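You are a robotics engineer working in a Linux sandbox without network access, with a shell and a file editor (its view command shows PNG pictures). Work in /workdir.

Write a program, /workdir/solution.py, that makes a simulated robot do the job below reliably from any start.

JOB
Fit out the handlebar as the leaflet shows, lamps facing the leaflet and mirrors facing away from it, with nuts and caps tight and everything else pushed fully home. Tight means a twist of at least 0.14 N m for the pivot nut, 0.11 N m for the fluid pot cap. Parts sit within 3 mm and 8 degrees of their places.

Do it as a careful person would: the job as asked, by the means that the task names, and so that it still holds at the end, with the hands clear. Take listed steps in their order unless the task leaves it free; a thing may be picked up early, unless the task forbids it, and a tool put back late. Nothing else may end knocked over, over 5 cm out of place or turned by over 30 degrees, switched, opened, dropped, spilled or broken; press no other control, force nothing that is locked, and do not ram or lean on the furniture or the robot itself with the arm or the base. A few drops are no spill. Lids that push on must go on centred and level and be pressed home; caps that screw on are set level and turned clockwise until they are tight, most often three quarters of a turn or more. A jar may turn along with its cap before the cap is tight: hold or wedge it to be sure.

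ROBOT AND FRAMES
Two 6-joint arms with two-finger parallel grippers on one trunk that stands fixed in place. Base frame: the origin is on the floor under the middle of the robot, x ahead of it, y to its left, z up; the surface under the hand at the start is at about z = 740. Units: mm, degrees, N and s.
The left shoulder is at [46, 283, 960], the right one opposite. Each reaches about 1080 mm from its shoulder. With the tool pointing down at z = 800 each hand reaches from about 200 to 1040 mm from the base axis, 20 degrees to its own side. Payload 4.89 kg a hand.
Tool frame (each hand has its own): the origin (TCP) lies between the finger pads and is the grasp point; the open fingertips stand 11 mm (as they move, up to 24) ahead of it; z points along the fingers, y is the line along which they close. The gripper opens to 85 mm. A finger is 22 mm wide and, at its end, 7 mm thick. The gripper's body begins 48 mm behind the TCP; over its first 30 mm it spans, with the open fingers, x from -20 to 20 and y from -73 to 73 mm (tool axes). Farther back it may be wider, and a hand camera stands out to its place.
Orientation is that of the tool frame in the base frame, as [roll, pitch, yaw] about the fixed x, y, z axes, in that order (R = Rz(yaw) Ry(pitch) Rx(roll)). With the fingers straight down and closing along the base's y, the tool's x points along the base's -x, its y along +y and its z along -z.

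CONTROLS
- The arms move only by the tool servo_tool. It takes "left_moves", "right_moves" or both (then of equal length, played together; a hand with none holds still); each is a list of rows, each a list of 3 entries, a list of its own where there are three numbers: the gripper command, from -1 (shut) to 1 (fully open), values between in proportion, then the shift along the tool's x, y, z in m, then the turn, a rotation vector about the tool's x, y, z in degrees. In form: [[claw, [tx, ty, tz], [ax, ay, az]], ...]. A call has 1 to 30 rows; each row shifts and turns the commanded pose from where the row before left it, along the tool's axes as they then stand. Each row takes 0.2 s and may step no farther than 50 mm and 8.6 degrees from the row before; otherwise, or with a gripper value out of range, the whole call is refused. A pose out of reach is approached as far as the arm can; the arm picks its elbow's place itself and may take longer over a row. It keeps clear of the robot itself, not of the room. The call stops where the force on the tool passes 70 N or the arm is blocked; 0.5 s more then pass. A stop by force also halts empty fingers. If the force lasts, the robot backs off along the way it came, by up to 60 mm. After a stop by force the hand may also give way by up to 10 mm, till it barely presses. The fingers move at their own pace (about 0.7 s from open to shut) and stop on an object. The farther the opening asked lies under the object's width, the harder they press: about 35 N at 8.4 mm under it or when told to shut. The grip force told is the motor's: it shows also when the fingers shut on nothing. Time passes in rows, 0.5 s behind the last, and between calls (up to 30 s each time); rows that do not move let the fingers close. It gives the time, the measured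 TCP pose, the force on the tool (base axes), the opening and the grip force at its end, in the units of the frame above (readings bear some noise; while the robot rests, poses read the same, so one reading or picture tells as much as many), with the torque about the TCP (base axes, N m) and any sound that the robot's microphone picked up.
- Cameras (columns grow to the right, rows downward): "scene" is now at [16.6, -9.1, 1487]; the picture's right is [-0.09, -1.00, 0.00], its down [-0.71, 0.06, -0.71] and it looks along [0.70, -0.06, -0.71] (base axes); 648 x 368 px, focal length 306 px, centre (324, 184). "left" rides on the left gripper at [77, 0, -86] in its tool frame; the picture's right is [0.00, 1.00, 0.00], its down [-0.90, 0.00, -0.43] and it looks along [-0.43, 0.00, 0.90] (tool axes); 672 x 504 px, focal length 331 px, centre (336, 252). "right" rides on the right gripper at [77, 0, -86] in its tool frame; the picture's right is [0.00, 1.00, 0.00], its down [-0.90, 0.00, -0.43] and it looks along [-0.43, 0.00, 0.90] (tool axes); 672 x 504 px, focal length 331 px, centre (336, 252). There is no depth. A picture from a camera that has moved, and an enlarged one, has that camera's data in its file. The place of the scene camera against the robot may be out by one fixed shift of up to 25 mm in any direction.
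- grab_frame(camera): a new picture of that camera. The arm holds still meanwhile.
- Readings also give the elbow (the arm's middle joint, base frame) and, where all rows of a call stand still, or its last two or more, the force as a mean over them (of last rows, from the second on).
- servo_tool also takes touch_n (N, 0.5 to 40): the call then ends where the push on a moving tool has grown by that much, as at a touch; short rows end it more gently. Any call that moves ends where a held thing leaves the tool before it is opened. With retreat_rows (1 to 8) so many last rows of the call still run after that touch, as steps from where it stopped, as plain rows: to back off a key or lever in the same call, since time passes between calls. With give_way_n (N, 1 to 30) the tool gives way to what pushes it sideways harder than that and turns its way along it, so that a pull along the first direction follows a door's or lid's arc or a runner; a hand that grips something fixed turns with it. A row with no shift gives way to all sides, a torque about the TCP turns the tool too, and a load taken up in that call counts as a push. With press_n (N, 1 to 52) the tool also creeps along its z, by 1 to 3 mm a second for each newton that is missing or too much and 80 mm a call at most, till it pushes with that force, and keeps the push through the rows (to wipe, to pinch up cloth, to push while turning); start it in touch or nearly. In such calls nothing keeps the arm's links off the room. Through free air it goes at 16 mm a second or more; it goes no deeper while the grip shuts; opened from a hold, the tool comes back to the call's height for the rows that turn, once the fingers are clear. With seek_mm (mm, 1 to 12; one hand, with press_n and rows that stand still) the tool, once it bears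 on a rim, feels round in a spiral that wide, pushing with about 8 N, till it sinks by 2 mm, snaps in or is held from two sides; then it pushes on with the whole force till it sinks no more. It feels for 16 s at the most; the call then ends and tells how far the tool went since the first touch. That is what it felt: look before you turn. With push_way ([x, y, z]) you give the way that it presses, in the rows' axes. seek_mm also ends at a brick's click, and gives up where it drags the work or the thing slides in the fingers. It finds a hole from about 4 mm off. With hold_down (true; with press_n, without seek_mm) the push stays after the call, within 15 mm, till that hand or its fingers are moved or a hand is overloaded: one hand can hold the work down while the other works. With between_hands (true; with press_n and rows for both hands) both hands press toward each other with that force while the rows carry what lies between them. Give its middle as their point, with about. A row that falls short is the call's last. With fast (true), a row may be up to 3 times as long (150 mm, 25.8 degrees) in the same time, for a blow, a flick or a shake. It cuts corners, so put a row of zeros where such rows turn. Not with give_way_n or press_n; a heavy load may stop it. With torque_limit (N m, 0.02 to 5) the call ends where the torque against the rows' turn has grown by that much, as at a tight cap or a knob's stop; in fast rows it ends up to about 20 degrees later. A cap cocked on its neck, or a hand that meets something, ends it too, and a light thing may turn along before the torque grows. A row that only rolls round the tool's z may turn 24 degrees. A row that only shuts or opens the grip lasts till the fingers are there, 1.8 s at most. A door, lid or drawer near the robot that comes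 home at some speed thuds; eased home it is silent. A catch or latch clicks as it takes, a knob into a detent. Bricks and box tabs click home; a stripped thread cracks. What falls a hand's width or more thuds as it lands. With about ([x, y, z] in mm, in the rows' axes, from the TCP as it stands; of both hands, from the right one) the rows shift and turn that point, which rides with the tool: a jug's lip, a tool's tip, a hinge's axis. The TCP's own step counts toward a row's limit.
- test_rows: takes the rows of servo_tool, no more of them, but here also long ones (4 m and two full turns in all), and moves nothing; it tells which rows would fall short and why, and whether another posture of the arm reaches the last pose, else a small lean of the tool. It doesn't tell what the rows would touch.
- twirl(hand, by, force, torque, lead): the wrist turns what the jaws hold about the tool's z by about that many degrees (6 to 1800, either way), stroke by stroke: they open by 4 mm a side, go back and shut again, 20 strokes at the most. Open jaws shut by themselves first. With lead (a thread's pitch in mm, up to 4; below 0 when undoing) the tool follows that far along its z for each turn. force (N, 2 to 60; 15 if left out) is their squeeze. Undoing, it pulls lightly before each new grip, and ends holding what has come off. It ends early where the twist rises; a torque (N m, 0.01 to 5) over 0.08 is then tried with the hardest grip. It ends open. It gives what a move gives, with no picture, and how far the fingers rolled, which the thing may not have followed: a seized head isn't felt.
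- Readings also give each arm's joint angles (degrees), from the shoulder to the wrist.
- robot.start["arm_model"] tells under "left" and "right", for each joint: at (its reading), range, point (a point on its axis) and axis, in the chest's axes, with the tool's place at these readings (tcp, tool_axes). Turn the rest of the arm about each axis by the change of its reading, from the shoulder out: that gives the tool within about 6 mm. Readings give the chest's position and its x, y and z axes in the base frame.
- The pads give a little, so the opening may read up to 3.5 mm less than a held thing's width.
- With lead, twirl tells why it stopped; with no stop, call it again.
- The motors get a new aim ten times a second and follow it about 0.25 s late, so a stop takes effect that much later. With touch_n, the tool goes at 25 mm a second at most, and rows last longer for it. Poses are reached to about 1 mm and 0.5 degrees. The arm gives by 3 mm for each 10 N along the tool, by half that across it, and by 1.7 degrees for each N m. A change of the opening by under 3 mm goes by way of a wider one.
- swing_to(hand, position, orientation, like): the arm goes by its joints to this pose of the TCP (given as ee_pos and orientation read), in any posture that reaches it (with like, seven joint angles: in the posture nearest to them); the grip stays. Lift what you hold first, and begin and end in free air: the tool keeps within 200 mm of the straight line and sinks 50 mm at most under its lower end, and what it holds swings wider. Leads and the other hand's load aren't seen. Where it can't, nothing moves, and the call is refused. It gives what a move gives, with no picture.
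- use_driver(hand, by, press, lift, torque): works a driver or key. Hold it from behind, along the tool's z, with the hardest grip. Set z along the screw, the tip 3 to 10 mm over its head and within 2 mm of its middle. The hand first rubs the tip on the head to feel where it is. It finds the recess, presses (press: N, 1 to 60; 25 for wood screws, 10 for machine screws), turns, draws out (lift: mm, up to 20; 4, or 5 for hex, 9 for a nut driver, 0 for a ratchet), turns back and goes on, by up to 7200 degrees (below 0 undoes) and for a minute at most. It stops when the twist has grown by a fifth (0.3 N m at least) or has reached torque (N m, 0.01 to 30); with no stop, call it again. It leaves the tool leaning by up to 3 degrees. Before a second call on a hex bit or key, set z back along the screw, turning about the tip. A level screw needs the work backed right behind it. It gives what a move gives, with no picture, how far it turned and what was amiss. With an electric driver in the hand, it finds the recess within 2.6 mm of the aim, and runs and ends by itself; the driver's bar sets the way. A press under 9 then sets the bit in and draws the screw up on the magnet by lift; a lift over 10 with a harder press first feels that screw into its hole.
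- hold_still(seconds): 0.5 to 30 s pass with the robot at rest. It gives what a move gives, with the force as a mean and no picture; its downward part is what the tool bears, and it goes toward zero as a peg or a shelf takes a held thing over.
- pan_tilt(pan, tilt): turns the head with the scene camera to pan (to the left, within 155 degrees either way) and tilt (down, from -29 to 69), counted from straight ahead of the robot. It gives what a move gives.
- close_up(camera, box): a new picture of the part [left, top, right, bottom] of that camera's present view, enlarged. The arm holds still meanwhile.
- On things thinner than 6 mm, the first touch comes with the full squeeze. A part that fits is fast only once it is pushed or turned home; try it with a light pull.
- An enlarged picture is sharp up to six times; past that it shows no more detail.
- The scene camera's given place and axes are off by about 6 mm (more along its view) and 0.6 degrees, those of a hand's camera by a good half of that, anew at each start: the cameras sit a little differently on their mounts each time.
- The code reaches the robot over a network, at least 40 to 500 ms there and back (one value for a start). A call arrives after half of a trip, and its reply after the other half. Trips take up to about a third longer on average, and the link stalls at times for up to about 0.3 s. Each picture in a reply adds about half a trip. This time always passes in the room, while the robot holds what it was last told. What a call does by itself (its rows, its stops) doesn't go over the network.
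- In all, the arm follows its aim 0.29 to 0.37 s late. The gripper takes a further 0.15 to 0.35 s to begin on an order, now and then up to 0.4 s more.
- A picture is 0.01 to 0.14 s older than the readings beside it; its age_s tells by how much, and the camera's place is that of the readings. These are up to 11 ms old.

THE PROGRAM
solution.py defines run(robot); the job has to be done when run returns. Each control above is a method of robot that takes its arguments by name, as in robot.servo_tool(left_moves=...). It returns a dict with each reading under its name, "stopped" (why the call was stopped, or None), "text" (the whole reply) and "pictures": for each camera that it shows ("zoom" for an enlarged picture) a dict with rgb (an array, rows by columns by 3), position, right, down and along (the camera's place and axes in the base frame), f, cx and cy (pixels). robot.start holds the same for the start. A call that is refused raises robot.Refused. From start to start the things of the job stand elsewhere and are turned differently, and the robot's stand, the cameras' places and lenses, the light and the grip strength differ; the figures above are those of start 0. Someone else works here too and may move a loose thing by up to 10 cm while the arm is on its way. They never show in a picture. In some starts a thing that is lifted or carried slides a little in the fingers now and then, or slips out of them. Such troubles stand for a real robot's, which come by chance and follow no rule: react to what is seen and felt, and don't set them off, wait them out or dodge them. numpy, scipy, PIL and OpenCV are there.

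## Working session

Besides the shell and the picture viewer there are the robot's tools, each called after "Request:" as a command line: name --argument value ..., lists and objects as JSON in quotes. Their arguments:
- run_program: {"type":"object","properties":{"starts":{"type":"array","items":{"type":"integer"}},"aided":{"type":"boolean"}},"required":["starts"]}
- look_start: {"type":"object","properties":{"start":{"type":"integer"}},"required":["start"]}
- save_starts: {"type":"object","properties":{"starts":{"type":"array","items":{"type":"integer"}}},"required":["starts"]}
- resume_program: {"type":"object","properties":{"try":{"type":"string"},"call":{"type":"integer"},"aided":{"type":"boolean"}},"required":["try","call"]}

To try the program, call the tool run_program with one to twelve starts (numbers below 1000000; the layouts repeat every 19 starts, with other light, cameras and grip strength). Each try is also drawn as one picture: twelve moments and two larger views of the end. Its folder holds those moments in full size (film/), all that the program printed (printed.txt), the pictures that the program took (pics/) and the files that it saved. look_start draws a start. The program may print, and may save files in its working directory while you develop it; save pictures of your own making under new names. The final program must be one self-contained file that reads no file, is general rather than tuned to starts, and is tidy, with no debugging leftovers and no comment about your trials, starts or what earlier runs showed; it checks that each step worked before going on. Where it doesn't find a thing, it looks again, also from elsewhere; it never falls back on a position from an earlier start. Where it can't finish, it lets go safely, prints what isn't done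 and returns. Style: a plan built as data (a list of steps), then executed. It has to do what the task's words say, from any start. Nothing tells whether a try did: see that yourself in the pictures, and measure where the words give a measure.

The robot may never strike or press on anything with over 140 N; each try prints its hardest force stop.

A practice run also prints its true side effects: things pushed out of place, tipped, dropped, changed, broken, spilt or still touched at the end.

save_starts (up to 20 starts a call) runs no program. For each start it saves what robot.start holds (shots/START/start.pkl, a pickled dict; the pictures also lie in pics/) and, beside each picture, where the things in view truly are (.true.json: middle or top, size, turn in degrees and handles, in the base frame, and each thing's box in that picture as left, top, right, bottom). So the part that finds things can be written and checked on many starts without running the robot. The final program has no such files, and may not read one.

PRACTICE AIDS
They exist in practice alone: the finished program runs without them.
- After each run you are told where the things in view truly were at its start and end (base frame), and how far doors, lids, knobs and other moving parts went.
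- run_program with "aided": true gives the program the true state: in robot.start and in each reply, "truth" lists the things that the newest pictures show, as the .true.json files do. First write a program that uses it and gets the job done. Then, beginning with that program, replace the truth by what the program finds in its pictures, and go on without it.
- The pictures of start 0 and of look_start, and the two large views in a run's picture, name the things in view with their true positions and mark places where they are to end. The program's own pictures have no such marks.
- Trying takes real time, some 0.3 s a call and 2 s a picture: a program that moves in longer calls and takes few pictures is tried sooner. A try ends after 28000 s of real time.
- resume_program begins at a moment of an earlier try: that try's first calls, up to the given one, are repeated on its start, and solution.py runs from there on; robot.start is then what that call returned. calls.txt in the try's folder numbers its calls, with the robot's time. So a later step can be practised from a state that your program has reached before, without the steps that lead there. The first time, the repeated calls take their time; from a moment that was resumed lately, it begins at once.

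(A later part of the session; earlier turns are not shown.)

```bash
cd /workdir; diff -rq src old/src_029; cat build.sh; wc -l src/*.py; grep -E "^[a-z ]+: |SLID|SEARCH|SET DOWN|HAND OVER|turns too hard" runs/029_start*/printed.txt | cut -c1-200 | head -80
```

```text
#!/bin/bash
cd /workdir
if [ "$1" = dev ]; then cat src/*.py dev.py $2 > solution.py; else cat src/*.py > solution.py; fi
python3 -c "import ast;ast.parse(open('solution.py').read())" && wc -l solution.py
   67 src/a_head.py
  354 src/b_vision.py
   99 src/c_models.py
  202 src/d_parts.py
  168 src/e_hand.py
  233 src/f_grasps.py
  233 src/g_bench.py
  280 src/h_fitter.py
   38 src/i_plan.py
 1674 total
runs/029_start108/printed.txt: 379    SLID [0.5, -0.0, 1.0] [0.0, -2.4, 0.0]
runs/029_start108/printed.txt: 423    SLID [2.4, -0.0, 0.2] [0.0, -7.5, -0.0]
runs/029_start108/printed.txt:right nut: it does not come tight
runs/029_start108/printed.txt:1071    STOP it turns too hard, or the strokes slip, at about 0.21 N m [56.1, 127.8, 37.4] [78.3, 161.9, -0.1] 31.6
runs/029_start108/printed.txt:1396    SLID [0.4, 0.0, 2.8] [0.0, -1.0, 0.0]
runs/029_start114/printed.txt: 272    SLID [-0.1, -0.0, 10.5] [0.0, 0.7, -0.0]
runs/029_start118/printed.txt:right switch pod: stopped in row 8 (right hand): the held thing left the tool; the commanded pose is now the measured one
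runs/029_start118/printed.txt: 145    SEARCH right switch pod
runs/029_start118/printed.txt: 208    SET DOWN None
runs/029_start118/printed.txt: 225    SEARCH right switch pod
runs/029_start118/printed.txt: 557    SEARCH right nut
runs/029_start118/printed.txt:1365    SLID [0.6, 0.0, 3.4] [-0.0, -0.5, -0.0]
runs/029_start119/printed.txt: 182    SEARCH left switch pod
runs/029_start119/printed.txt: 401    SLID [-0.1, -0.0, -0.4] [-0.0, -0.2, 0.0]
runs/029_start119/printed.txt:1264    SLID [-0.4, -0.0, 2.7] [0.0, 0.3, -0.0]
runs/029_start120/printed.txt: 177    SEARCH left switch pod
runs/029_start121/printed.txt: 368    SLID [0.1, -0.0, -0.5] [0.0, -0.4, -0.0]
runs/029_start121/printed.txt:left mirror: it has shifted in the fingers
runs/029_start121/printed.txt:1365    SET DOWN [104.7, 379.9, -94.0] [0.0, 0.0, 0.2]
runs/029_start121/printed.txt:1397    SEARCH left mirror
runs/029_start121/printed.txt:left mirror: stopped in row 9 (left hand): the held thing left the tool; the commanded pose is now the measured one
runs/029_start121/printed.txt:1722    SEARCH left mirror
runs/029_start123/printed.txt: 347    SLID [-0.0, -0.0, -0.3] [-0.0, -0.6, -0.0]
runs/029_start123/printed.txt:display: stopped in row 8 (right hand): the held thing left the tool; the commanded pose is now the measured one
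runs/029_start123/printed.txt:1288    SEARCH display
```

```bash
cd /workdir; cat src/a_head.py src/b_vision.py
```

```text
"""Fit out the handlebar as its leaflet shows.

The bar and the parts are found by laying the outlines of simple solid models over the pictures.
Lengths are in mm, angles in degrees, forces in N. The bar's frame has its origin in the middle of
the tube, x toward the leaflet, y to the left along the tube and z up. Each part's frame lies
parallel to it when the part is fitted.
"""
import itertools
import re
from contextlib import suppress
from dataclasses import dataclass, replace
from functools import cached_property, lru_cache

import cv2
import numpy as np
from scipy.optimize import least_squares
from scipy.spatial import ConvexHull
from scipy.spatial.transform import Rotation

X, Y, Z = np.eye(3)


# ---------------------------------------------------------------- poses

def turn(axis, degrees):
    return Rotation.from_rotvec(np.radians(degrees) * np.asarray(axis, float)).as_matrix()


def turn_between(start, end):
    """The rotation vector, in degrees and in the axes of start, that leads from start to end."""
    return np.degrees(Rotation.from_matrix(start.T @ end).as_rotvec())


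def unit(vectors):
    vectors = np.asarray(vectors, float)
    return vectors / np.linalg.norm(vectors, axis=-1, keepdims=True)


class Pose:
    def __init__(self, p=(0, 0, 0), R=np.eye(3)):
        self.p, self.R = np.array(p, float), np.array(R, float)

    def __matmul__(self, other):
        return Pose(self.place(other.p), self.R @ other.R)

    def __add__(self, shift):
        return Pose(self.p + shift, self.R)

    def __sub__(self, shift):
        return Pose(self.p - shift, self.R)

    def place(self, points):
        return np.asarray(points) @ self.R.T + self.p

    def inverse(self):
        return Pose(-self.p @ self.R, self.R.T)

    def apart(self, other):
        """Distance and angle to another pose."""
        return np.linalg.norm(self.p - other.p), np.linalg.norm(turn_between(self.R, other.R))

    def toward(self, other, step):
        """The poses on the straight way to another, this one included, at most a step and 8.5 degrees apart."""
        distance, angle = self.apart(other)
        return [Pose(self.p + share * (other.p - self.p), self.R @ turn(turn_between(self.R, other.R), share))
                for share in np.linspace(0, 1, int(max(distance / step, angle / 8.5)) + 2)]


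# ---------------------------------------------------------------- solid models

# Each colour is a mix of red, green and blue in which it outshines what lies around it,
# and the level that the mix passes on a surface of that colour (white paper being 1, 1, 1).
COLOURS = {
    "black": ((-1 / 3, -1 / 3, -1 / 3), -0.55),
    "hollow": ((-1 / 3, -1 / 3, -1 / 3), -0.2),
    "pale": ((1 / 3, 1 / 3, 1 / 3), 0.45),
    "steel": ((-4, 0, 4), 0.03),
    "red": ((1, -1, 0), 0.15),
    "yellow": ((0, 1, -1), 0.12),
    "orange": ((1, 0, -1), 0.25),
    "blue": ((-1, 0, 1), 0.08),
}
LEVELS = np.array([level for _, level in COLOURS.values()])
PALE, STEEL = (list(COLOURS).index(colour) for colour in ("pale", "steel"))
BALL = unit([d for d in itertools.product((-1, 0, 1), repeat=3) if any(d)])


class Solid:
    """A convex body. One without a colour only hides what lies behind it."""

    def __init__(self, points, colour=None):
        hull = ConvexHull(points)
        self.points, self.colour = hull.points[hull.vertices], colour
        self.planes = np.unique(hull.equations.round(4), axis=0)
        self.faces, self.volume = hull.points[hull.simplices], hull.volume

    def skin(self, pitch):
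        """Points all over the surface, about this far apart."""
        points = []
        for face in self.faces:
            n = int(np.ptp(face, axis=0).max() / pitch * 1.5) + 1
            points.append(np.array([(i, j, n - i - j) for i in range(n + 1) for j in range(n + 1 - i)]) @ face / n)
        points = np.vstack(points)
        return np.vstack([self.points, points[np.unique((points // pitch), axis=0, return_index=True)[1]]])

    def hides(self, eye, points):
        """Which of the points this body hides from the eye (all in the body's frame)."""
        height = self.planes[:, :3] @ eye + self.planes[:, 3] + 0.3
        rate = (points - eye) @ self.planes[:, :3].T
        crossing = -height / np.where(abs(rate) < 1e-9, 1e-9, rate)
        enter = np.where(rate < 0, crossing, 0).max(axis=1)
        leave = np.where(rate >= 0, crossing, 1).min(axis=1)
        return enter < np.minimum(leave, 1)


def block(colour, xs, ys, zs, fillet=0.0):
    corners = np.array(list(itertools.product(*[(min(s) + fillet, max(s) - fillet) for s in (xs, ys, zs)])))
    return Solid((corners[:, None] + fillet * BALL).reshape(-1, 3), colour)


def lathed(colour, axis, centre, profile, flats=(0, 0)):
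    """A body of revolution from (height, radius) pairs; flats stretch it to a rounded rectangle."""
    angles = np.radians(np.arange(7.5, 360, 15))
    ring = np.c_[np.cos(angles), np.sin(angles)]
    across = np.delete(np.eye(3), np.argmax(abs(axis)), axis=0)
    rings = [(radius * ring + np.sign(ring) * flats) @ across + height * axis for height, radius in profile]
    return Solid(np.vstack(rings) + centre, colour)


def finger_solids(gap):
    """The pads, the links and the palm at this opening, in the tool frame."""
    tip, inner = finger_reach(gap), gap / 2 - 0.5

    def mirrored(corners, sides):
        return Solid([(front * x, side * y, z) for x, y, z in corners for front in (1, -1) for side in sides])

    pad = [(11.5, inner, tip + 0.5), (11.5, inner + 7.5, tip + 0.5), (11.5, inner, tip - 38),
           (11.5, inner + 8, tip - 38), (8, inner + 14, tip - 38), (8, inner + 12, tip - 19)]
    joint = [(14, inner, tip - 39), (14, inner + 12, tip - 39), (8, inner + 30, tip - 40), (8, inner + 33, tip - 50),
             (20, inner, tip - 54), (20, inner + 12, tip - 52)]
    link = [(20, inner, tip - 54), (20, inner + 12, tip - 52), (8, inner + 33, tip - 50),
            (20, 8, -90), (20, 22, -95), (8, 43 + 0.35 * gap, -90)]
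    knuckle = [(8, inner + 33, tip - 42), (8, inner + 25, tip - 48), (11, 35, -95)]
    knuckle += [(11, 62 + 0.12 * gap, z - 0.28 * gap) for z in (-58, -72)]
    palm = [(15, 16, -48), (20, 40, -62), (38, 40, -80), (38, 40, -150)]
    return [mirrored(palm, (1, -1))] + [mirrored(shape, (side,)) for shape in (pad, joint, link, knuckle)
                                        for side in (1, -1)]


def finger_reach(gap):
    """How far the fingertips stand ahead of the TCP at this opening."""
    return np.sqrt(57.15 ** 2 - (gap / 2 - 5) ** 2) - 32.8


# ---------------------------------------------------------------- pictures

HAND_CAMERA = Pose((77, 0, -86), turn(Y, -25.47) @ turn(Z, 90))


@dataclass
class Outline:
    """Points on the visible outline of a model."""
    points: np.ndarray
    normals: np.ndarray
    colours: np.ndarray


class View:
    """A picture of a hand's camera. Screens are (pose, solids) pairs of things that may be in the way."""

    def __init__(self, picture, tool, mount, gap):
        self.tool, self.mount, self.fingers, self.screens = tool, mount, finger_solids(gap), []
        self.f, self.centre = picture["f"], np.array([picture["cx"], picture["cy"]])
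        rgb = cv2.GaussianBlur(picture["rgb"].astype(np.float32), (0, 0), 0.8)
        self.height, self.width = rgb.shape[:2]
        unclipped = rgb[rgb.max(axis=2) < 253]
        light = unclipped.mean(axis=1)
        white = np.median(unclipped[light >= np.percentile(light, 75)], axis=0)
        balanced = np.where(rgb < 250, rgb / white, (rgb / white).max(axis=2, keepdims=True))
        self.mixes = np.array([balanced @ np.float32(mix) for mix, _ in COLOURS.values()])

    @property
    def camera(self):
        return self.tool @ self.mount

    def project(self, points):
        camera = self.camera
        local = (points - camera.p) @ camera.R
        return local[..., :2] / np.maximum(local[..., 2:], 1) * self.f + self.centre

    def covers(self, pixels, margin=4):
        return ((pixels > margin) & (pixels < (self.width - margin, self.height - margin))).all(axis=-1)

    def sample(self, colours, pixels):
        """The mix of each row's colour at that row's pixels."""
        values = np.zeros(pixels.shape[:2], np.float32)
        for colour in np.unique(colours):
            rows = colours == colour
            values[rows] = cv2.remap(self.mixes[colour], (pixels[rows] - 0.5).astype(np.float32), None,
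                                     cv2.INTER_LINEAR, borderMode=cv2.BORDER_REPLICATE)
        return values

    def hidden(self, points):
        hidden, camera = np.zeros(len(points), bool), self.camera
        for pose, solids in [(self.tool, self.fingers)] + self.screens:
            back = pose.inverse()
            eye, local = back.place(camera.p), back.place(points)
            for solid in solids:
                hidden |= solid.hides(eye, local)
        return hidden

    def outline(self, solids, pose, spacing=3.0, screened=True):
        """The model's outline as this camera would see it, a point every few pixels."""
        pieces = []
        for solid in (s for s in solids if s.colour):
            corners = pose.place(solid.points)
            pixels = self.project(corners)
            ring = cv2.convexHull(pixels.astype(np.float32), returnPoints=False)[:, 0]
            ring = np.append(ring, ring[0])
            sides = np.diff(pixels[ring], axis=0)
            run = np.append(0, np.cumsum(np.linalg.norm(sides, axis=1)))
            marks = np.linspace(0, run[-1], int(np.clip(run[-1] / spacing, 4, 300)), endpoint=False)
            side = np.searchsorted(run, marks, side="right") - 1
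            points = np.transpose([np.interp(marks, run, corners[ring, k]) for k in range(3)])
            pieces.append((points, unit(sides[side] @ [[0, -1], [1, 0]]),
                           np.full(len(marks), list(COLOURS).index(solid.colour))))
        points, normals, colours = (np.concatenate(column) for column in zip(*pieces))
        beside = points + 0.5 * normals @ self.camera.R[:, :2].T
        back = pose.inverse()
        eye, near, keep = back.place(self.camera.p), back.place(beside), np.ones(len(points), bool)
        for solid in solids:
            alike = np.array(list(COLOURS))[colours[keep]] == solid.colour
            keep[keep] = ~solid.hides(eye, np.where(alike[:, None], 2 * near[keep] - eye, near[keep]))
        if screened:
            keep &= self.covers(self.project(points))
        if screened and keep.any():
            keep[keep] = ~self.hidden(beside[keep])
        return Outline(points[keep], normals[keep], colours[keep])

    def edges(self, outline, reach):
        """For each outline point: how far out along its normal the picture has an edge, and how clear it is."""
        steps = np.arange(-reach - 1.5, reach + 1.6, 0.5)
        pixels = self.project(outline.points)[:, None] + steps[:, None] * outline.normals[:, None]
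        values = self.sample(outline.colours, pixels)
        drop, steps = values[:, :-4] - values[:, 4:], steps[2:-2]
        shiny = outline.colours == STEEL  # it may be lighter or darker than what lies beside it
        light = self.sample(np.full(shiny.sum(), PALE), pixels[shiny])
        drop[shiny] += abs(light[:, :-4] - light[:, 4:])
        before, middle, after = drop[:, :-2], drop[:, 1:-1], drop[:, 2:]
        peaks = np.where((middle >= before) & (middle > after), np.maximum(middle, 0), 0)
        best = np.argmax(np.minimum(peaks, 0.2) * np.exp(-(steps[1:-1] / reach) ** 2), axis=1)
        pick = np.arange(len(best)), best
        bend = np.minimum(before[pick] - 2 * middle[pick] + after[pick], -1e-6)
        offset = steps[1:-1][best] + np.clip(0.25 * (before[pick] - after[pick]) / bend, -0.25, 0.25)
        return offset, np.clip((peaks[pick] - 0.02) / 0.06, 0, 1)

    @lru_cache(maxsize=3)
    def edge_map(self, colour):
        """Per direction of the outward normal, how well each pixel lies near an edge of this colour (0 to 255)."""
        mix, level = self.mixes[colour], LEVELS[colour]
        slope = -np.dstack([cv2.Sobel(mix, -1, 1, 0), cv2.Sobel(mix, -1, 0, 1)]) / 4
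        size = np.linalg.norm(slope, axis=2) + 1e-6
        clear = np.clip((size - 0.02) / 0.08, 0, 1) * (cv2.dilate(mix, np.ones((5, 5))) > level)
        maps = []
        for angle in np.arange(16) * np.pi / 8:
            along = np.maximum(slope @ np.float32([np.cos(angle), np.sin(angle)]) / size, 0)
            maps.append(cv2.blur(np.uint8(255 * clear * along ** 6), (3, 3)))
        return np.array(maps)

    def lookup(self, image, points):
        """What an image of the picture's size holds where these points appear."""
        pixels = self.project(points).astype(int)
        return image[..., pixels[..., 1].clip(0, self.height - 1), pixels[..., 0].clip(0, self.width - 1)]

    def tinted(self, solids):
        """The pixels that have one of the model's colours."""
        colours = [list(COLOURS).index(colour) for colour in {solid.colour for solid in solids} if colour]
        return np.any([cv2.dilate(self.mixes[c], np.ones((7, 7))) > LEVELS[c] + 0.03 for c in colours], axis=0)

    def unexplained(self):
        """The pixels that show neither the fingers nor a thing that is known already."""
        image = np.ones((self.height, self.width), np.uint8)
        for pose, solids in [(self.tool, self.fingers)] + self.screens:
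            for solid in (s for s in solids if s.colour != "blue"):
                pixels = self.project(pose.place(solid.points)).clip(-5000, 5000).astype(np.int32)
                cv2.fillConvexPoly(image, cv2.convexHull(pixels), 0)
        return cv2.erode(image, np.ones((7, 7))) > 0

    def likeness(self, solids, pose, shifts):
        """A rough score for the model's outline at each of many shifts from the pose."""
        outline = self.outline(solids, pose, spacing=5, screened=False)
        pixels = self.project(outline.points[:, None] + shifts).astype(int)
        columns, rows = pixels[..., 0].clip(0, self.width - 1), pixels[..., 1].clip(0, self.height - 1)
        ways = np.round(np.arctan2(outline.normals[:, 1], outline.normals[:, 0]) * 8 / np.pi).astype(int) % 16
        scores = np.zeros(len(shifts))
        for colour in np.unique(outline.colours):
            own = outline.colours == colour
            scores += self.edge_map(colour)[ways[own, None], rows[own], columns[own]].sum(axis=0)
        return scores / 255 / max(len(ways), 1)

    def borne(self, outline):
        """How well the picture bears out each point of an outline, from 0 to 1."""
        offset, clear = self.edges(outline, 3)
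        inside = self.project(outline.points)[:, None] - np.array([[1.5], [3.0]]) * outline.normals[:, None]
        tinted = self.sample(outline.colours, inside).max(axis=1) > LEVELS[outline.colours]
        return clear * tinted * np.exp(-(offset / 2) ** 4)

    def witness(self, solids, pose):
        """The share of the model's outline that is in sight, and how well the picture bears it out.

        Each of the model's colours has to agree, and a glimpse of the model does not count in full.
        """
        outline = self.outline(solids, pose)
        if len(outline.points) < 8:
            return 0.0, 0.0
        borne = self.borne(outline)
        worst = ((np.bincount(outline.colours, borne) + 5 * borne.mean()) / (np.bincount(outline.colours) + 5)).min()
        seen = len(borne) / len(self.outline(solids, pose, screened=False).points)
        return seen, min(1, seen / 0.4) * (2 * borne.mean() + worst) / 3


def match(views, solids, pose):
    """How well the views show the model at this pose, from 0 to 1. Near and open views count most."""
    seen, scores = np.transpose([view.witness(solids, pose) for view in views])
    distances = np.array([view.camera.apart(pose)[0] for view in views])
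    return np.average(scores, weights=(seen + 1e-3) ** 2 / distances ** 4)


def evidence(views, solids, pose):
    """How much of what the views show the model explains at this pose, less what it claims in vain."""
    total = 0
    for view in views:
        own = refine([view], solids, pose, view.camera.R.T[:2], [], (3, 2), (1, 1))
        total += (view.borne(view.outline(solids, own)) - 0.5).sum()
    return total


def refine(views, solids, pose, shifts, turns, reaches=(6, 4, 3, 2, 2), trust=(5.0, 5.0)):
    """Move a model along and about the given axes until its outline lies on the edges in the views.

    trust tells by how many mm and degrees the given pose may be off.
    """
    freedom = np.array([np.r_[axis, 0, 0, 0] for axis in shifts] + [np.r_[0, 0, 0, axis] for axis in turns])
    stiffness = np.diag([trust[0] ** -2] * len(shifts) + [trust[1] ** -2] * len(turns))
    moved = np.zeros(len(freedom))
    for reach in reaches:
        slopes, offsets, weights = [], [], []
        for view in views:
            outline = view.outline(solids, pose)
            offset, clear = view.edges(outline, reach)
            pixels, arms = view.project(outline.points), outline.points - pose.p
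            nudged = [view.project(outline.points + f[:3] + np.cross(np.radians(f[3:]), arms)) for f in freedom]
            slopes.append(np.transpose([((n - pixels) * outline.normals).sum(axis=1) for n in nudged]))
            offsets.append(offset)
            weights.append(clear)
        slopes, offsets, weights = np.concatenate(slopes), np.concatenate(offsets), np.concatenate(weights)
        step = np.zeros(len(freedom))
        for scale in (1, 0.5, 0.25, 0.25):
            robust = 0.3 * weights / (1 + ((offsets - slopes @ step) / (scale * reach)) ** 2)
            step = np.linalg.solve(slopes.T * robust @ slopes + stiffness,
                                   slopes.T @ (robust * offsets) - stiffness @ moved)
        moved += step
        change = step @ freedom
        pose = Pose(pose.p + change[:3], turn(change[3:], 1) @ pose.R)
    return pose


def sweep(view, solids, poses, area, keep=4, pitch=2.5, tile=80):
    """Slide a model over an area, in each of the poses, and return the likeliest places."""
    grid = np.array([(x, y, 0) for x in np.arange(*area[:, 0], pitch) for y in np.arange(*area[:, 1], pitch)])
    grid = grid[view.covers(view.project(grid + poses[0].p), -40)]
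    centres = np.array([solid.points.mean(axis=0) for solid in solids if solid.colour])
    tinted = view.tinted(solids)
    masks = np.array([tinted, tinted & view.unexplained()])
    hits = []
    for pose in poses:
        shifts = grid[view.lookup(tinted, grid + pose.place(centres[0]))]
        shifts = shifts[view.covers(view.project(shifts + pose.place(centres.mean(axis=0))), 8)]
        shares = view.lookup(masks, shifts[:, None] + pose.place(centres)).mean(axis=2)
        shifts = shifts[(shares[0] > 0.65) & (shares[1] > 0.3)]
        tiles = (shifts // tile) @ (100, 1, 0)
        for number in np.unique(tiles):
            near = shifts[tiles == number]
            scores = view.likeness(solids, pose + near.mean(axis=0), near - near.mean(axis=0))
            hits.append((scores.max(), pose + near[scores.argmax()]))
    best = []
    for _, pose in sorted(hits, key=lambda hit: -hit[0]):
        if len(best) < keep and all(pose.apart(other)[0] > 8 or pose.apart(other)[1] > 25 for other in best):
            best.append(pose)
    return best


def calibrate(views, solids, pose):
    """Find how a hand's camera really sits, together with the pose of a model that it saw from several sides."""
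    spread = np.array([4, 4, 4, 0.4, 0.4, 0.4, 20, 20, 20, 5])

    def unpack(x):
        return HAND_CAMERA @ Pose(x[:3], turn(x[3:6], 1)), Pose(pose.p + x[6:9], turn(Z, x[9]) @ pose.R)

    def misses(x, marks):
        seat, model = unpack(x)
        result = [0.5 * x / spread]
        for view, (points, normals, edges, clear) in zip(views, marks):
            view.mount = seat
            result.append(clear * ((view.project(model.place(points)) - edges) * normals).sum(axis=1))
        return np.concatenate(result)

    x = np.zeros(10)
    for reach in (8, 3, 2):
        (seat, model), marks = unpack(x), []
        for view in views:
            view.mount = seat
            own = refine([view], solids, model, [X, Y, Z], [Z], (14, 10, 6, 3)) if reach > 3 else model
            outline = view.outline(solids, own)
            offset, clear = view.edges(outline, min(reach, 3))
            marks.append((own.inverse().place(outline.points), outline.normals,
                          view.project(outline.points) + offset[:, None] * outline.normals, clear))
        x = least_squares(misses, x, args=(marks,), loss="cauchy", f_scale=reach / 4, x_scale=spread).x
    misses(x, marks)
    return unpack(x)
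```

```bash
cd /workdir; cat src/c_models.py src/d_parts.py src/e_hand.py
```

```text
# ---------------------------------------------------------------- the things of the job

def bar_solids():
    solids = [lathed(None, Y, (0, 0, 0), [(-300, 11), (300, 11)]),
              lathed(None, Z, (0, 0, 0), [(-94, 20), (-15, 20)]),
              block(None, (-45, 0), (-9, 9), (-45, -28)),
              block("black", (-18.6, 18.6), (-29.6, 29.6), (-18.4, 8), 2),
              block("blue", (-54.4, 54.4), (-59.4, 59.4), (-100, -92), 1),
              block("black", (-14, 14), (-22, 22), (8, 27.5)),
              block("black", (47.2, 68.8), (-83.7, 83.7), (-29, -22.7), 1),
              block("black", (15, 52), (-11.6, 11.6), (-29, -22), 1),
              block("black", (48.3, 67.7), (-14.7, 14.7), (-23, -2.4)),
              block(None, (-62.8, -41.2), (-10.8, 10.8), (-34, -8))]
    for side in (1, -1):
        solids += [block("black", (-15.7, 15.7), (side * 62.3, side * 149.2), (-15.3, 12), 2),
                   block("black", (-10.8, 10.8), (side * 118.3, side * 137.8), (10, 28.5)),
                   block("black", (15, 69.7), (side * 114.2, side * 145.7), (-13.2, -6.5), 1),
                   block("black", (42.4, 69.8), (side * 140, side * 157.7), (-13.2, -6.5), 1),
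                   block("black", (48.3, 67.7), (side * 63.2, side * 80.8), (-23, -2.4)),
                   lathed("pale", Z, (0, side * 80, 0), [(12, 15), (27.3, 15), (28.3, 14)]),
                   lathed("pale", Z, (0, side * 80, 0), [(26, 9.6), (34.6, 9.6)])]
    return solids


def pod_solids(colour, button_xs, button_top):
    return [lathed("black", Y, (0, 0, 0), [(-16, 7.7), (-15, 8.7), (15, 8.7), (16, 7.7)], flats=(13.3, 13.3)),
            block(colour, button_xs, (-9.8, 9.8), (21.5, button_top), 1.2),
            block(None, (-25.5, -20), (-9, 9), (-11, 12))]


def grip_solids(side):
    return [lathed("black", side * Y, (0, 0, 0), [(-54, 16.3), (57, 16.3), (58, 15.3)]),
            lathed("black", side * Y, (0, 0, 0), [(-58, 19), (-57, 20), (-54, 20), (-53, 19)])]


def weight_solids(side):
    return [lathed("red", side * Y, (0, 0, 0), [(2, 15.3), (3, 15.8), (18.2, 15.8), (20.5, 12.8), (22.3, 6.6)]),
            lathed("black", side * Y, (0, 0, 0), [(2, 7.8), (-9.5, 7.8), (-10.5, 6.8)])]


def lever_solids(side):
    """The origin lies under the eye; the shaft is given by points (x, y, half width) on its middle line."""
    shaft = [(0, 0, 5.5), (-1.2, 16, 5.9), (-1.2, 30, 5.5), (3.2, 44, 5.5), (6.7, 58, 5.5), (6.3, 72, 5.5),
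             (3.7, 105, 5.2), (6.8, 126, 5), (10.6, 148.2, 4.6)]

    def disc(x, y, radius):
        return lathed("steel", Z, (x, side * y, 0), [(0.2, radius), (11.8, radius)])

    def bead(x, y, radius):
        profile = [(6 + way * height, share * radius) for height, share in ((2.3, 1), (4.3, 0.9), (5.6, 0.65))
                   for way in (1, -1)]
        return lathed("steel", Z, (x, side * y, 0), profile).points

    links = [Solid(np.vstack([bead(*one), bead(*two)]), "steel") for one, two in zip(shaft, shaft[1:])]
    return [disc(0, 0, 10.4), disc(*shaft[-1][:2], 7.7)] + links


def nut_solids():
    return [lathed("yellow", Z, (0, 0, 0), [(5.2, 9), (6.2, 9.9), (19.3, 9.9), (20.3, 8.9)]),
            lathed("yellow", Z, (0, 0, 0), [(0, 6.8), (7, 6.8)])]


def cap_solids():
    return [lathed("black", Z, (0, 0, 0), [(0, 15), (1, 15.6), (12.7, 15.6), (13.7, 14.6)]),
            lathed("hollow", Z, (0, 0, 0), [(-0.2, 10.4), (0, 10.4)])]


def peg(half_x, half_y, top):
    """Parts that plug in have their origin at the end of the peg."""
    return block(None, (-half_x, half_x), (-half_y, half_y), (0, top))


def key_solids():
    return [block("blue", (-3.8, 3.8), (-12, 12), (23.5, 47), 3), peg(2, 4.5, 24)]


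def display_solids():
    return [block("black", (-24.4, 24.4), (-39.5, 39.5), (12.2, 31.9), 3.5),
            block("pale", (-11, 21.3), (-35.7, 35.7), (31, 32.2)), peg(5, 12, 13)]


def indicator_solids():
    return [block("black", (-10.3, 2.6), (-15.3, 15.3), (23.1, 47.5), 3),
            block("orange", (1.9, 12.7), (-14.3, 14.3), (24.8, 45.2), 3),
            block("orange", (-6.3, 9.2), (-12.2, 12.2), (44, 48.1), 1), peg(6, 4, 24)]


def headlamp_solids():
    return [lathed("black", X, (0, 0, 50), [(-18.1, 19.5), (-16.6, 21.5), (15, 24.6)]),
            lathed(None, X, (0, 0, 50), [(16.5, 25.5), (21.2, 25.5)]), peg(5, 9, 27)]


def mirror_solids():
    stalk = [lathed(None, Z, foot, [(0, 3.6), (1, 3.6)]).points for foot in ((0, 0, 40), (4, 0, 122))]
    head = [(-2.4, 22.3), (-1.4, 24.3), (9.7, 24.3), (12.7, 20.3)]
    return [block("black", (-9, 9), (-8.7, 8.7), (14.2, 42), 2), Solid(np.vstack(stalk), "black"),
            lathed("black", X, (0, 0, 149), head, flats=(23.4, 6.4)), peg(6, 4, 15)]


DOWN = np.diag([-1.0, 1.0, -1.0])  # the tool with its fingers down and its camera toward the robot
TABLE = -100.0  # the height of the table top in the bar's frame
BAR = bar_solids()
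LEAFLET = [Solid([(x, y, z) for x, z in ((135, -80), (235, 170), (400, 170), (400, -80)) for y in (-270, 270)])]
HOVER = 15  # the gap between a part and its first touch when it is lined up


def outward(side):
    """The tool with its fingers down, closing across the bar, and its camera toward that side."""
    return turn(Z, -90 * side) @ DOWN


@dataclass(eq=False)
class Grasp:
    tool: Pose  # in the part's frame
    width: float
    cost: float  # how far it is from the handiest grasp of its part
    handle: bool = False  # it serves only to move the part or to pass it to the other hand
    lean: float = 0  # of the open fingers to one side; as they shut, the part rolls into line with them

    @cached_property
    def entry(self):
        """The tool's pose before the fingers shut."""
        tips = Pose((0, 0, finger_reach(self.width) - 5))
        return self.tool @ tips @ Pose(R=turn(X, self.lean)) @ tips.inverse()


def pinches(point, width, bite, tool, cost=0, handle=False):
    """All grasps that close on a point along the given tool's y.

    The fingertips go a bite beyond the point. Except on a thin handle, they may also go less far,
    or take it with a corner only.
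    """
    grasps, holds = [], [(0, bite, 0)] + ([] if handle else [(0, bite - 4, 32), (9.5, 1, 80), (-9.5, 1, 80)])
    for pitch, flip, (aside, depth, extra) in itertools.product(range(-165, 181, 15), (0, 180), holds):
        R = tool @ turn(Y, pitch) @ turn(Z, flip)
        grasps.append(Grasp(Pose(point + R @ (aside, 0, depth - finger_reach(width)), R), width,
                            cost + abs(pitch) + flip / 6 + extra, handle))
    return grasps


@dataclass
class Thread:
    pitch: float
    angle: float  # from being set on until tight
    torque: float  # that counts as tight, in N m
    lift: float  # how high over its home the part stands when it is set on


@dataclass(eq=False)
class Part:
    name: str
    side: int  # 1 if the left hand fits it, -1 if the right one does
    solids: list
    grasps: list
    home: Pose
    way: np.ndarray  # the direction in which it goes on
    run: float  # from its first touch to its home
    height: float  # of its origin over the table as it is laid out
    on_stand: bool = True
    snaps: bool = True
    axis: np.ndarray = None  # about which it looks the same after every step
    step: int = 15
    thread: Thread = None
    pose: Pose = None  # where it was last seen
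    lost: bool = False  # it has to be searched for
    fitted: bool = False

    @cached_property
    def points(self):
        points = np.vstack([solid.points for solid in self.solids])
        return points[ConvexHull(points).vertices]

    @cached_property
    def skin(self):
        return np.vstack([solid.skin(10) for solid in self.solids])

    @cached_property
    def middle(self):
        return np.average([solid.points.mean(axis=0) for solid in self.solids], axis=0,
                          weights=[solid.volume for solid in self.solids])

    @cached_property
    def spins(self):
        """The turns that leave the part looking the same."""
        if self.axis is None:
            return [Pose()]
        return [Pose(R=turn(self.axis, angle)) for angle in range(0, 360, self.step)]

    def depth(self, downs):
        """How high the middle is when the part stands on the table with these directions down."""
        return ((self.points - self.middle) @ np.transpose(downs)).max(axis=0)

    def standing(self, down):
        R = Rotation.align_vectors([-Z], [down])[0].as_matrix()
        return Pose(Z * (TABLE + self.depth(down)) - R @ self.middle, R)

    @cached_property
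    def rests(self):
        """The ways in which the part can lie on the table: those from which any small tilt lifts its middle."""
        downs = []
        for down in sorted(ConvexHull(self.points).equations[:, :3], key=self.depth):
            tilted = unit(down + np.vstack([0.15 * BALL, 0.35 * BALL]))
            if (self.depth(tilted) > self.depth(down) - 0.1).all() and all(
                    spin.place(down) @ other < 0.9 for other in downs for spin in self.spins):
                downs.append(down)
        return [self.standing(down) for down in downs]

    def short(self, pose):
        """How far the part is from its home, along its way."""
        return (self.home.p - pose.p) @ self.way

    def started(self, pose):
        """Whether the part is on its way home, between its hovering place and its seat."""
        short = self.short(pose)
        return -5 < short < self.run + HOVER + 5 and (self.home - short * self.way).apart(pose)[0] < 15

    def seen_near(self, view, pose):
        """Where a view shows the part, which is on its way home: at this pose, farther on or not quite so far."""
        backs = np.arange(-max(self.short(pose), 0), 9, 4)
        poses = [refine([view], self.solids, pose - back * self.way, [4 * self.way, X, Y, Z], 2 * np.eye(3),
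                        (4, 3, 2), (0.5, 0.5)) for back in backs]
        return poses[np.argmax([match([view], self.solids, each) for each in poses] - np.minimum(abs(backs), 8) / 130)]

    def fan(self, pose, limit):
        """The pose in all headings up to the limit, in steps fine enough for a search."""
        if len(self.spins) > 2 and abs(pose.R[2] @ self.axis) > 0.95:
            return [pose]
        step = min(np.degrees(5.5 / np.linalg.norm((self.points - self.middle) @ pose.R[:2].T, axis=1).max()), 15)
        return [Pose(R=turn(Z, step * n)) @ pose for n in range(-round(limit / step), round(limit / step) + 1)]

    def laid_out(self):
        return self.fan(Pose(Z * (TABLE + self.height) - self.middle * (1, 1, 0)), 15 if self.on_stand else 45)

    def propped(self, rest):
        """A long part may also lie with either end on one of the stands."""
        ends = rest.place(self.points)[:, :2]
        way = np.append(unit(max(ends, key=np.linalg.norm)), 0)
        length = np.ptp(ends @ way[:2])
        downs = [unit(way * rise / length - Z) for rise in (22, -22) if length > 140]
        return [self.standing(down @ rest.R) for down in downs]

    @cached_property
    def tumbles(self):
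        """Poses in all attitudes, some 20 degrees apart, in which the part touches the table."""
        downs = []
        for n, height in enumerate(np.linspace(-0.99, 0.99, 100)):
            down = turn(Z, 137.5 * n) @ (np.sqrt(1 - height ** 2), 0, height)
            if all(spin.place(down) @ other < 0.98 for other in downs for spin in self.spins):
                downs.append(down)
        return [Pose(R=turn(Z, heading)) @ rest for rest in map(self.standing, downs) for heading in range(0, 360, 20)]

    def all_fans(self):
        """Every way in which the part may lie, with its middle over the origin, in groups of like poses."""
        return [self.laid_out()] + [self.fan(Pose(R=turn(Z, heading)) @ pose, 45) for rest in self.rests
                                    for pose in [rest] + self.propped(rest) for heading in range(0, 360, 90)]


def catalogue():
    """The first pinches of each part are the usual ones; the others serve when it has fallen over."""
    parts = [
        Part("key", 1, key_solids(), pinches((0, 0, 37), 8, 9, outward(1)) + pinches((0, 0, 36), 24, 6, DOWN, 40),
             Pose((-52, 0, -26)), -Z, 18, 6, axis=Z, step=180),
        Part("display", -1, display_solids(),
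             pinches((0, 0, 24), 50, 5, outward(-1)) + pinches((0, 0, 22), 79, 6, DOWN, 40),
             Pose((0, 0, 15.5)), -Z, 12, 6),
        Part("headlamp", 1, headlamp_solids(),
             pinches((1.5, 0, 50), 39, 6, outward(1)) + pinches((10, 0, 50), 50, 6, DOWN, 40),
             Pose((58, 0, -16)), -Z, 14, 6),
    ]
    pods = {1: pod_solids("yellow", (-11.9, 3.6), 26.7), -1: pod_solids("red", (-11, 7.8), 30.1)}
    for word, side in (("left", 1), ("right", -1)):
        tool, out = outward(side), side * Y
        shaft = [grasp for x, y in ((5.7, 80), (4.5, 110), (7.2, 128)) for roll, width in ((0, 11), (90, 12))
                 for grasp in pinches((x, side * y, 6), width, 3.5, turn(Y, roll) @ tool, handle=True)]
        stalk = [grasp for x, z in ((3, 102), (1.8, 78)) for grasp in pinches((x, 0, z), 7.2, 3.5, DOWN, handle=True)]
        parts += [
            Part(f"{word} switch pod", side, pods[side],
                 pinches((-2, 0, 0), 47.5, 12, tool) + pinches((0, 0, 0), 32, 12, DOWN, 40),
                 Pose(166 * out), -out, 150, 22, on_stand=False),
            Part(f"{word} grip", side, grip_solids(side),
                 [grasp for y in (0, -32, 36) for grasp in pinches(y * out, 32, 11, tool, abs(y))],
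                 Pose(240 * out), -out, 118, 24, snaps=False, axis=Y),
            Part(f"{word} weight", side, weight_solids(side), pinches(14 * out, 32, 5, tool),
                 Pose(298 * out), -out, 13, 24, axis=Y),
            Part(f"{word} lever", side, lever_solids(side), pinches((0, 0, 7), 20.8, 6, tool) + shaft,
                 Pose((56, side * 128, -6)), -Z, 21, 9, snaps=False),
            Part(f"{word} nut", side, nut_solids(), pinches((0, 0, 14), 20, 7, tool),
                 Pose((56, side * 128, 6)), -Z, 9, 0, on_stand=False, snaps=False, axis=Z,
                 thread=Thread(1.0, 2170, 0.14, 6)),
            Part(f"{word} cap", side, cap_solids(), pinches((0, 0, 9), 31.1, 6, tool),
                 Pose((0, side * 80, 28)), -Z, 7, 0, on_stand=False, snaps=False, axis=Z,
                 thread=Thread(1.25, 1060, 0.11, 3.7)),
            Part(f"{word} indicator", side, indicator_solids(),
                 pinches((1, 0, 36), 24, 8, tool) + pinches((-2, 0, 36), 30.6, 6, DOWN, 40),
                 Pose((58, side * 72, -14)), -Z, 12, 6),
            Part(f"{word} mirror", side, mirror_solids(),
                 pinches((-0.4, 0, 28.6), 18, 6, turn(Y, -40) @ DOWN) + pinches((0, 0, 28.6), 18, 6, tool, 40)
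                 + stalk, Pose((0, side * 128, 15)), -Z, 14, 6),
        ]
    return {part.name: part for part in parts}

# ---------------------------------------------------------------- a hand

WORKPLACE = Pose((700, 0, 740 - TABLE))  # stands in for the bar's frame until the bar has been seen
LOOK = Pose((-20, 0, -85))  # from a grasp to the pose from which the camera sees the part best
BACK = Pose((0, 0, -45))  # from a grasp to where the fingers are clear of the part
WIDE_OPEN = 85
ZOOM_BOX = [202, 151, 470, 353]
STIFFNESS = 2.6  # of the arm, in N per mm
ARM_LENGTH = 816  # from the shoulder to the wrist
MAX_TILT = 61


class Trouble(Exception):
    """Something did not go as it should."""
    patience = 4  # how often in a row it may come up


class Impasse(Trouble):
    """A trouble that is not likely to go away."""
    patience = 2


class Hand:
    """An arm with its gripper and camera. Its poses and forces are in the bar's frame."""

    def __init__(self, robot, name, side):
        self.robot, self.name, self.side = robot, name, side
        self.frame, self.mount, self.sounds, self.opening = WORKPLACE, HAND_CAMERA, "", WIDE_OPEN
        self.shoulder = np.add(robot.start["chest position"], robot.start["arm_model"][name]["point"][0])
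        self.read(robot.start)
        self.aim = self.pose

    def read(self, reply):
        R = Rotation.from_euler("xyz", reply[f"{self.name}_orientation"], degrees=True).as_matrix()
        self.pose = self.frame.inverse() @ Pose(reply[f"{self.name}_ee_pos"], R)
        self.force = np.array(reply[f"{self.name}_force"]) @ self.frame.R
        self.gap, self.stopped = reply[f"{self.name}_finger_gap"], reply["stopped"] or ""
        self.sounds += str(reply.get("heard") or "")

    def rebase(self, bar, views=()):
        """Count from this newly measured pose of the bar."""
        back = bar.inverse()
        self.frame, self.pose, self.aim = self.frame @ bar, back @ self.pose, back @ self.aim
        for view in views:
            view.tool = back @ view.tool

    def reaches(self, tool):
        """Whether the arm is long enough, and its wrist, which has three short links, is not folded flat."""
        inward, ahead, down = 134, 100, 242
        tool = self.frame @ tool
        centre = tool.place((0, 0, -down)) - self.shoulder
        heading = np.arctan2(centre[1], centre[0]) + self.side * np.arcsin(inward / np.hypot(*centre[:2]))
        link = np.cross(tool.R[:, 2], (-np.sin(heading), np.cos(heading), 0))
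        wrist = centre - ahead * unit(link)
        return link @ link > 0.1 and wrist @ wrist < ARM_LENGTH ** 2 + inward ** 2

    def strain(self, tool, max_tilt=MAX_TILT):
        """How awkward a pose of the tool is. The arm must be able to draw back from it, too."""
        if tilt(tool.R) > max_tilt or abs(twist(tool.R)) > 135 or not all(map(self.reaches, (tool, tool @ LOOK))):
            return np.inf
        return 0.8 * tilt(tool.R) + 0.1 * abs(twist(tool.R) - twist(outward(self.side)))

    def look(self, zoom=False):
        if zoom:
            picture = self.robot.close_up(camera=self.name, box=ZOOM_BOX)["pictures"]["zoom"]
        else:
            picture = self.robot.grab_frame(camera=self.name)["pictures"][self.name]
        return View(picture, self.pose, self.mount, self.gap)

    def row(self, shift=(0, 0, 0), spin=(0, 0, 0)):
        return [float(np.clip(2 * self.opening / WIDE_OPEN - 1, -1, 1)),
                [float(x) / 1000 for x in shift], [float(x) for x in spin]]

    def rows(self, start, end, step):
        poses = start.toward(end, step)
        return [self.row((two.p - one.p) @ one.R, turn_between(one.R, two.R)) for one, two in zip(poses, poses[1:])]

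    def servo(self, rows, **options):
        for first in range(0, len(rows), 30):
            self.read(self.robot.servo_tool(**{f"{self.name}_moves": rows[first:first + 30]}, **options))
            if self.stopped:
                break

    def move(self, *legs, step=45):
        """Go through free air from pose to pose; a leg may be a pair of a pose and its own step length."""
        rows = []
        for leg in legs:
            target, length = leg if isinstance(leg, tuple) else (leg, step)
            rows += self.rows(self.aim, target, length)
            self.aim = target
        self.servo(rows + [self.row()])
        distance, angle = self.pose.apart(self.aim)
        if self.stopped or distance > 15 or angle > 6:
            self.aim = self.pose
            raise Trouble(self.stopped or "the arm fell short of its aim")
        share = 1 if distance > 3 else 0.5  # a small miss is partly the arm's own scatter
        self.aim = Pose(self.aim.p + share * (self.pose.p - self.aim.p),
                        self.aim.R @ turn(turn_between(self.aim.R, self.pose.R), share))

    def feel(self, target, touch=6, step=5):
        """Go straight toward a pose, but stop at a touch."""
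        start = self.aim
        self.servo(self.rows(start, target, step), touch_n=touch)
        way = unit(target.p - start.p + 1e-9)
        self.aim = Pose(target.p + way * ((self.pose.p - target.p) @ way), target.R) if self.stopped else target

    def press(self, force, way, **options):
        """Push with this force; the aim is then as far ahead of the tool as the arm has given."""
        self.servo([self.row()] * 3, press_n=force, push_way=[float(x) for x in way @ self.aim.R], **options)
        self.aim = self.pose + way * max(0, -self.force @ way) / STIFFNESS

    def unload(self, way):
        for _ in range(3):
            load = -self.force @ way
            if load < 4:
                break
            target = self.aim - way * load / STIFFNESS
            self.servo(self.rows(self.aim, target, 3))
            self.aim = target

    def jaws(self, opening):
        if opening != self.opening:
            self.opening = opening
            self.servo([self.row()])

    def holds(self, grasp):
        return self.opening == 0 and abs(self.gap - grasp.width) < 3.5

    def let_go(self, spare):
        """Open the fingers by so much, if they are shut, and draw them back."""
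        if self.opening == 0:
            self.jaws(self.gap + spare)
        self.move((self.aim @ BACK, 12), (self.aim @ LOOK, 25))

    def twirl(self, angle, thread, squeeze=15):
        """Turn what is between the fingers by this angle at most, and tell whether it has come tight."""
        turned = 0
        while abs(angle - turned) > 30:
            by = float(np.clip(angle - turned, -720, 720))
            tighten = {"torque": 1.6 * thread.torque} if by > 0 else {}
            reply = self.robot.twirl(hand=self.name, by=by, force=squeeze, lead=thread.pitch * np.sign(by), **tighten)
            self.read(reply)
            self.aim, self.opening = self.pose, self.gap
            turned += np.sign(by) * abs(reply["fingers rolled"])
            reached = re.search(r"at about ([\d.]+) N m", self.stopped)
            if "torque asked for" in self.stopped or (tighten and reached and float(reached[1]) > 1.2 * thread.torque):
                return True
            if "twist" in self.stopped or abs(reply["fingers rolled"]) < 10:
                break
        return False


def twist(R):
    """How far a tool is turned about its own z, counted from DOWN."""
    R = DOWN.T @ R
    return np.degrees(np.arctan2(R[1, 0] - R[0, 1], R[0, 0] + R[1, 1]))


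def tilt(R):
    return np.degrees(np.arccos(np.clip(-R[2, 2], -1, 1)))


def station(target, distance, elevation, heading=0):
    """The pose of a tool whose camera looks at the target from this distance."""
    camera = turn(Z, heading) @ turn(Y, elevation - 90) @ DOWN @ turn(Z, 90)
    return Pose(target - distance * camera[:, 2], camera) @ HAND_CAMERA.inverse()
```

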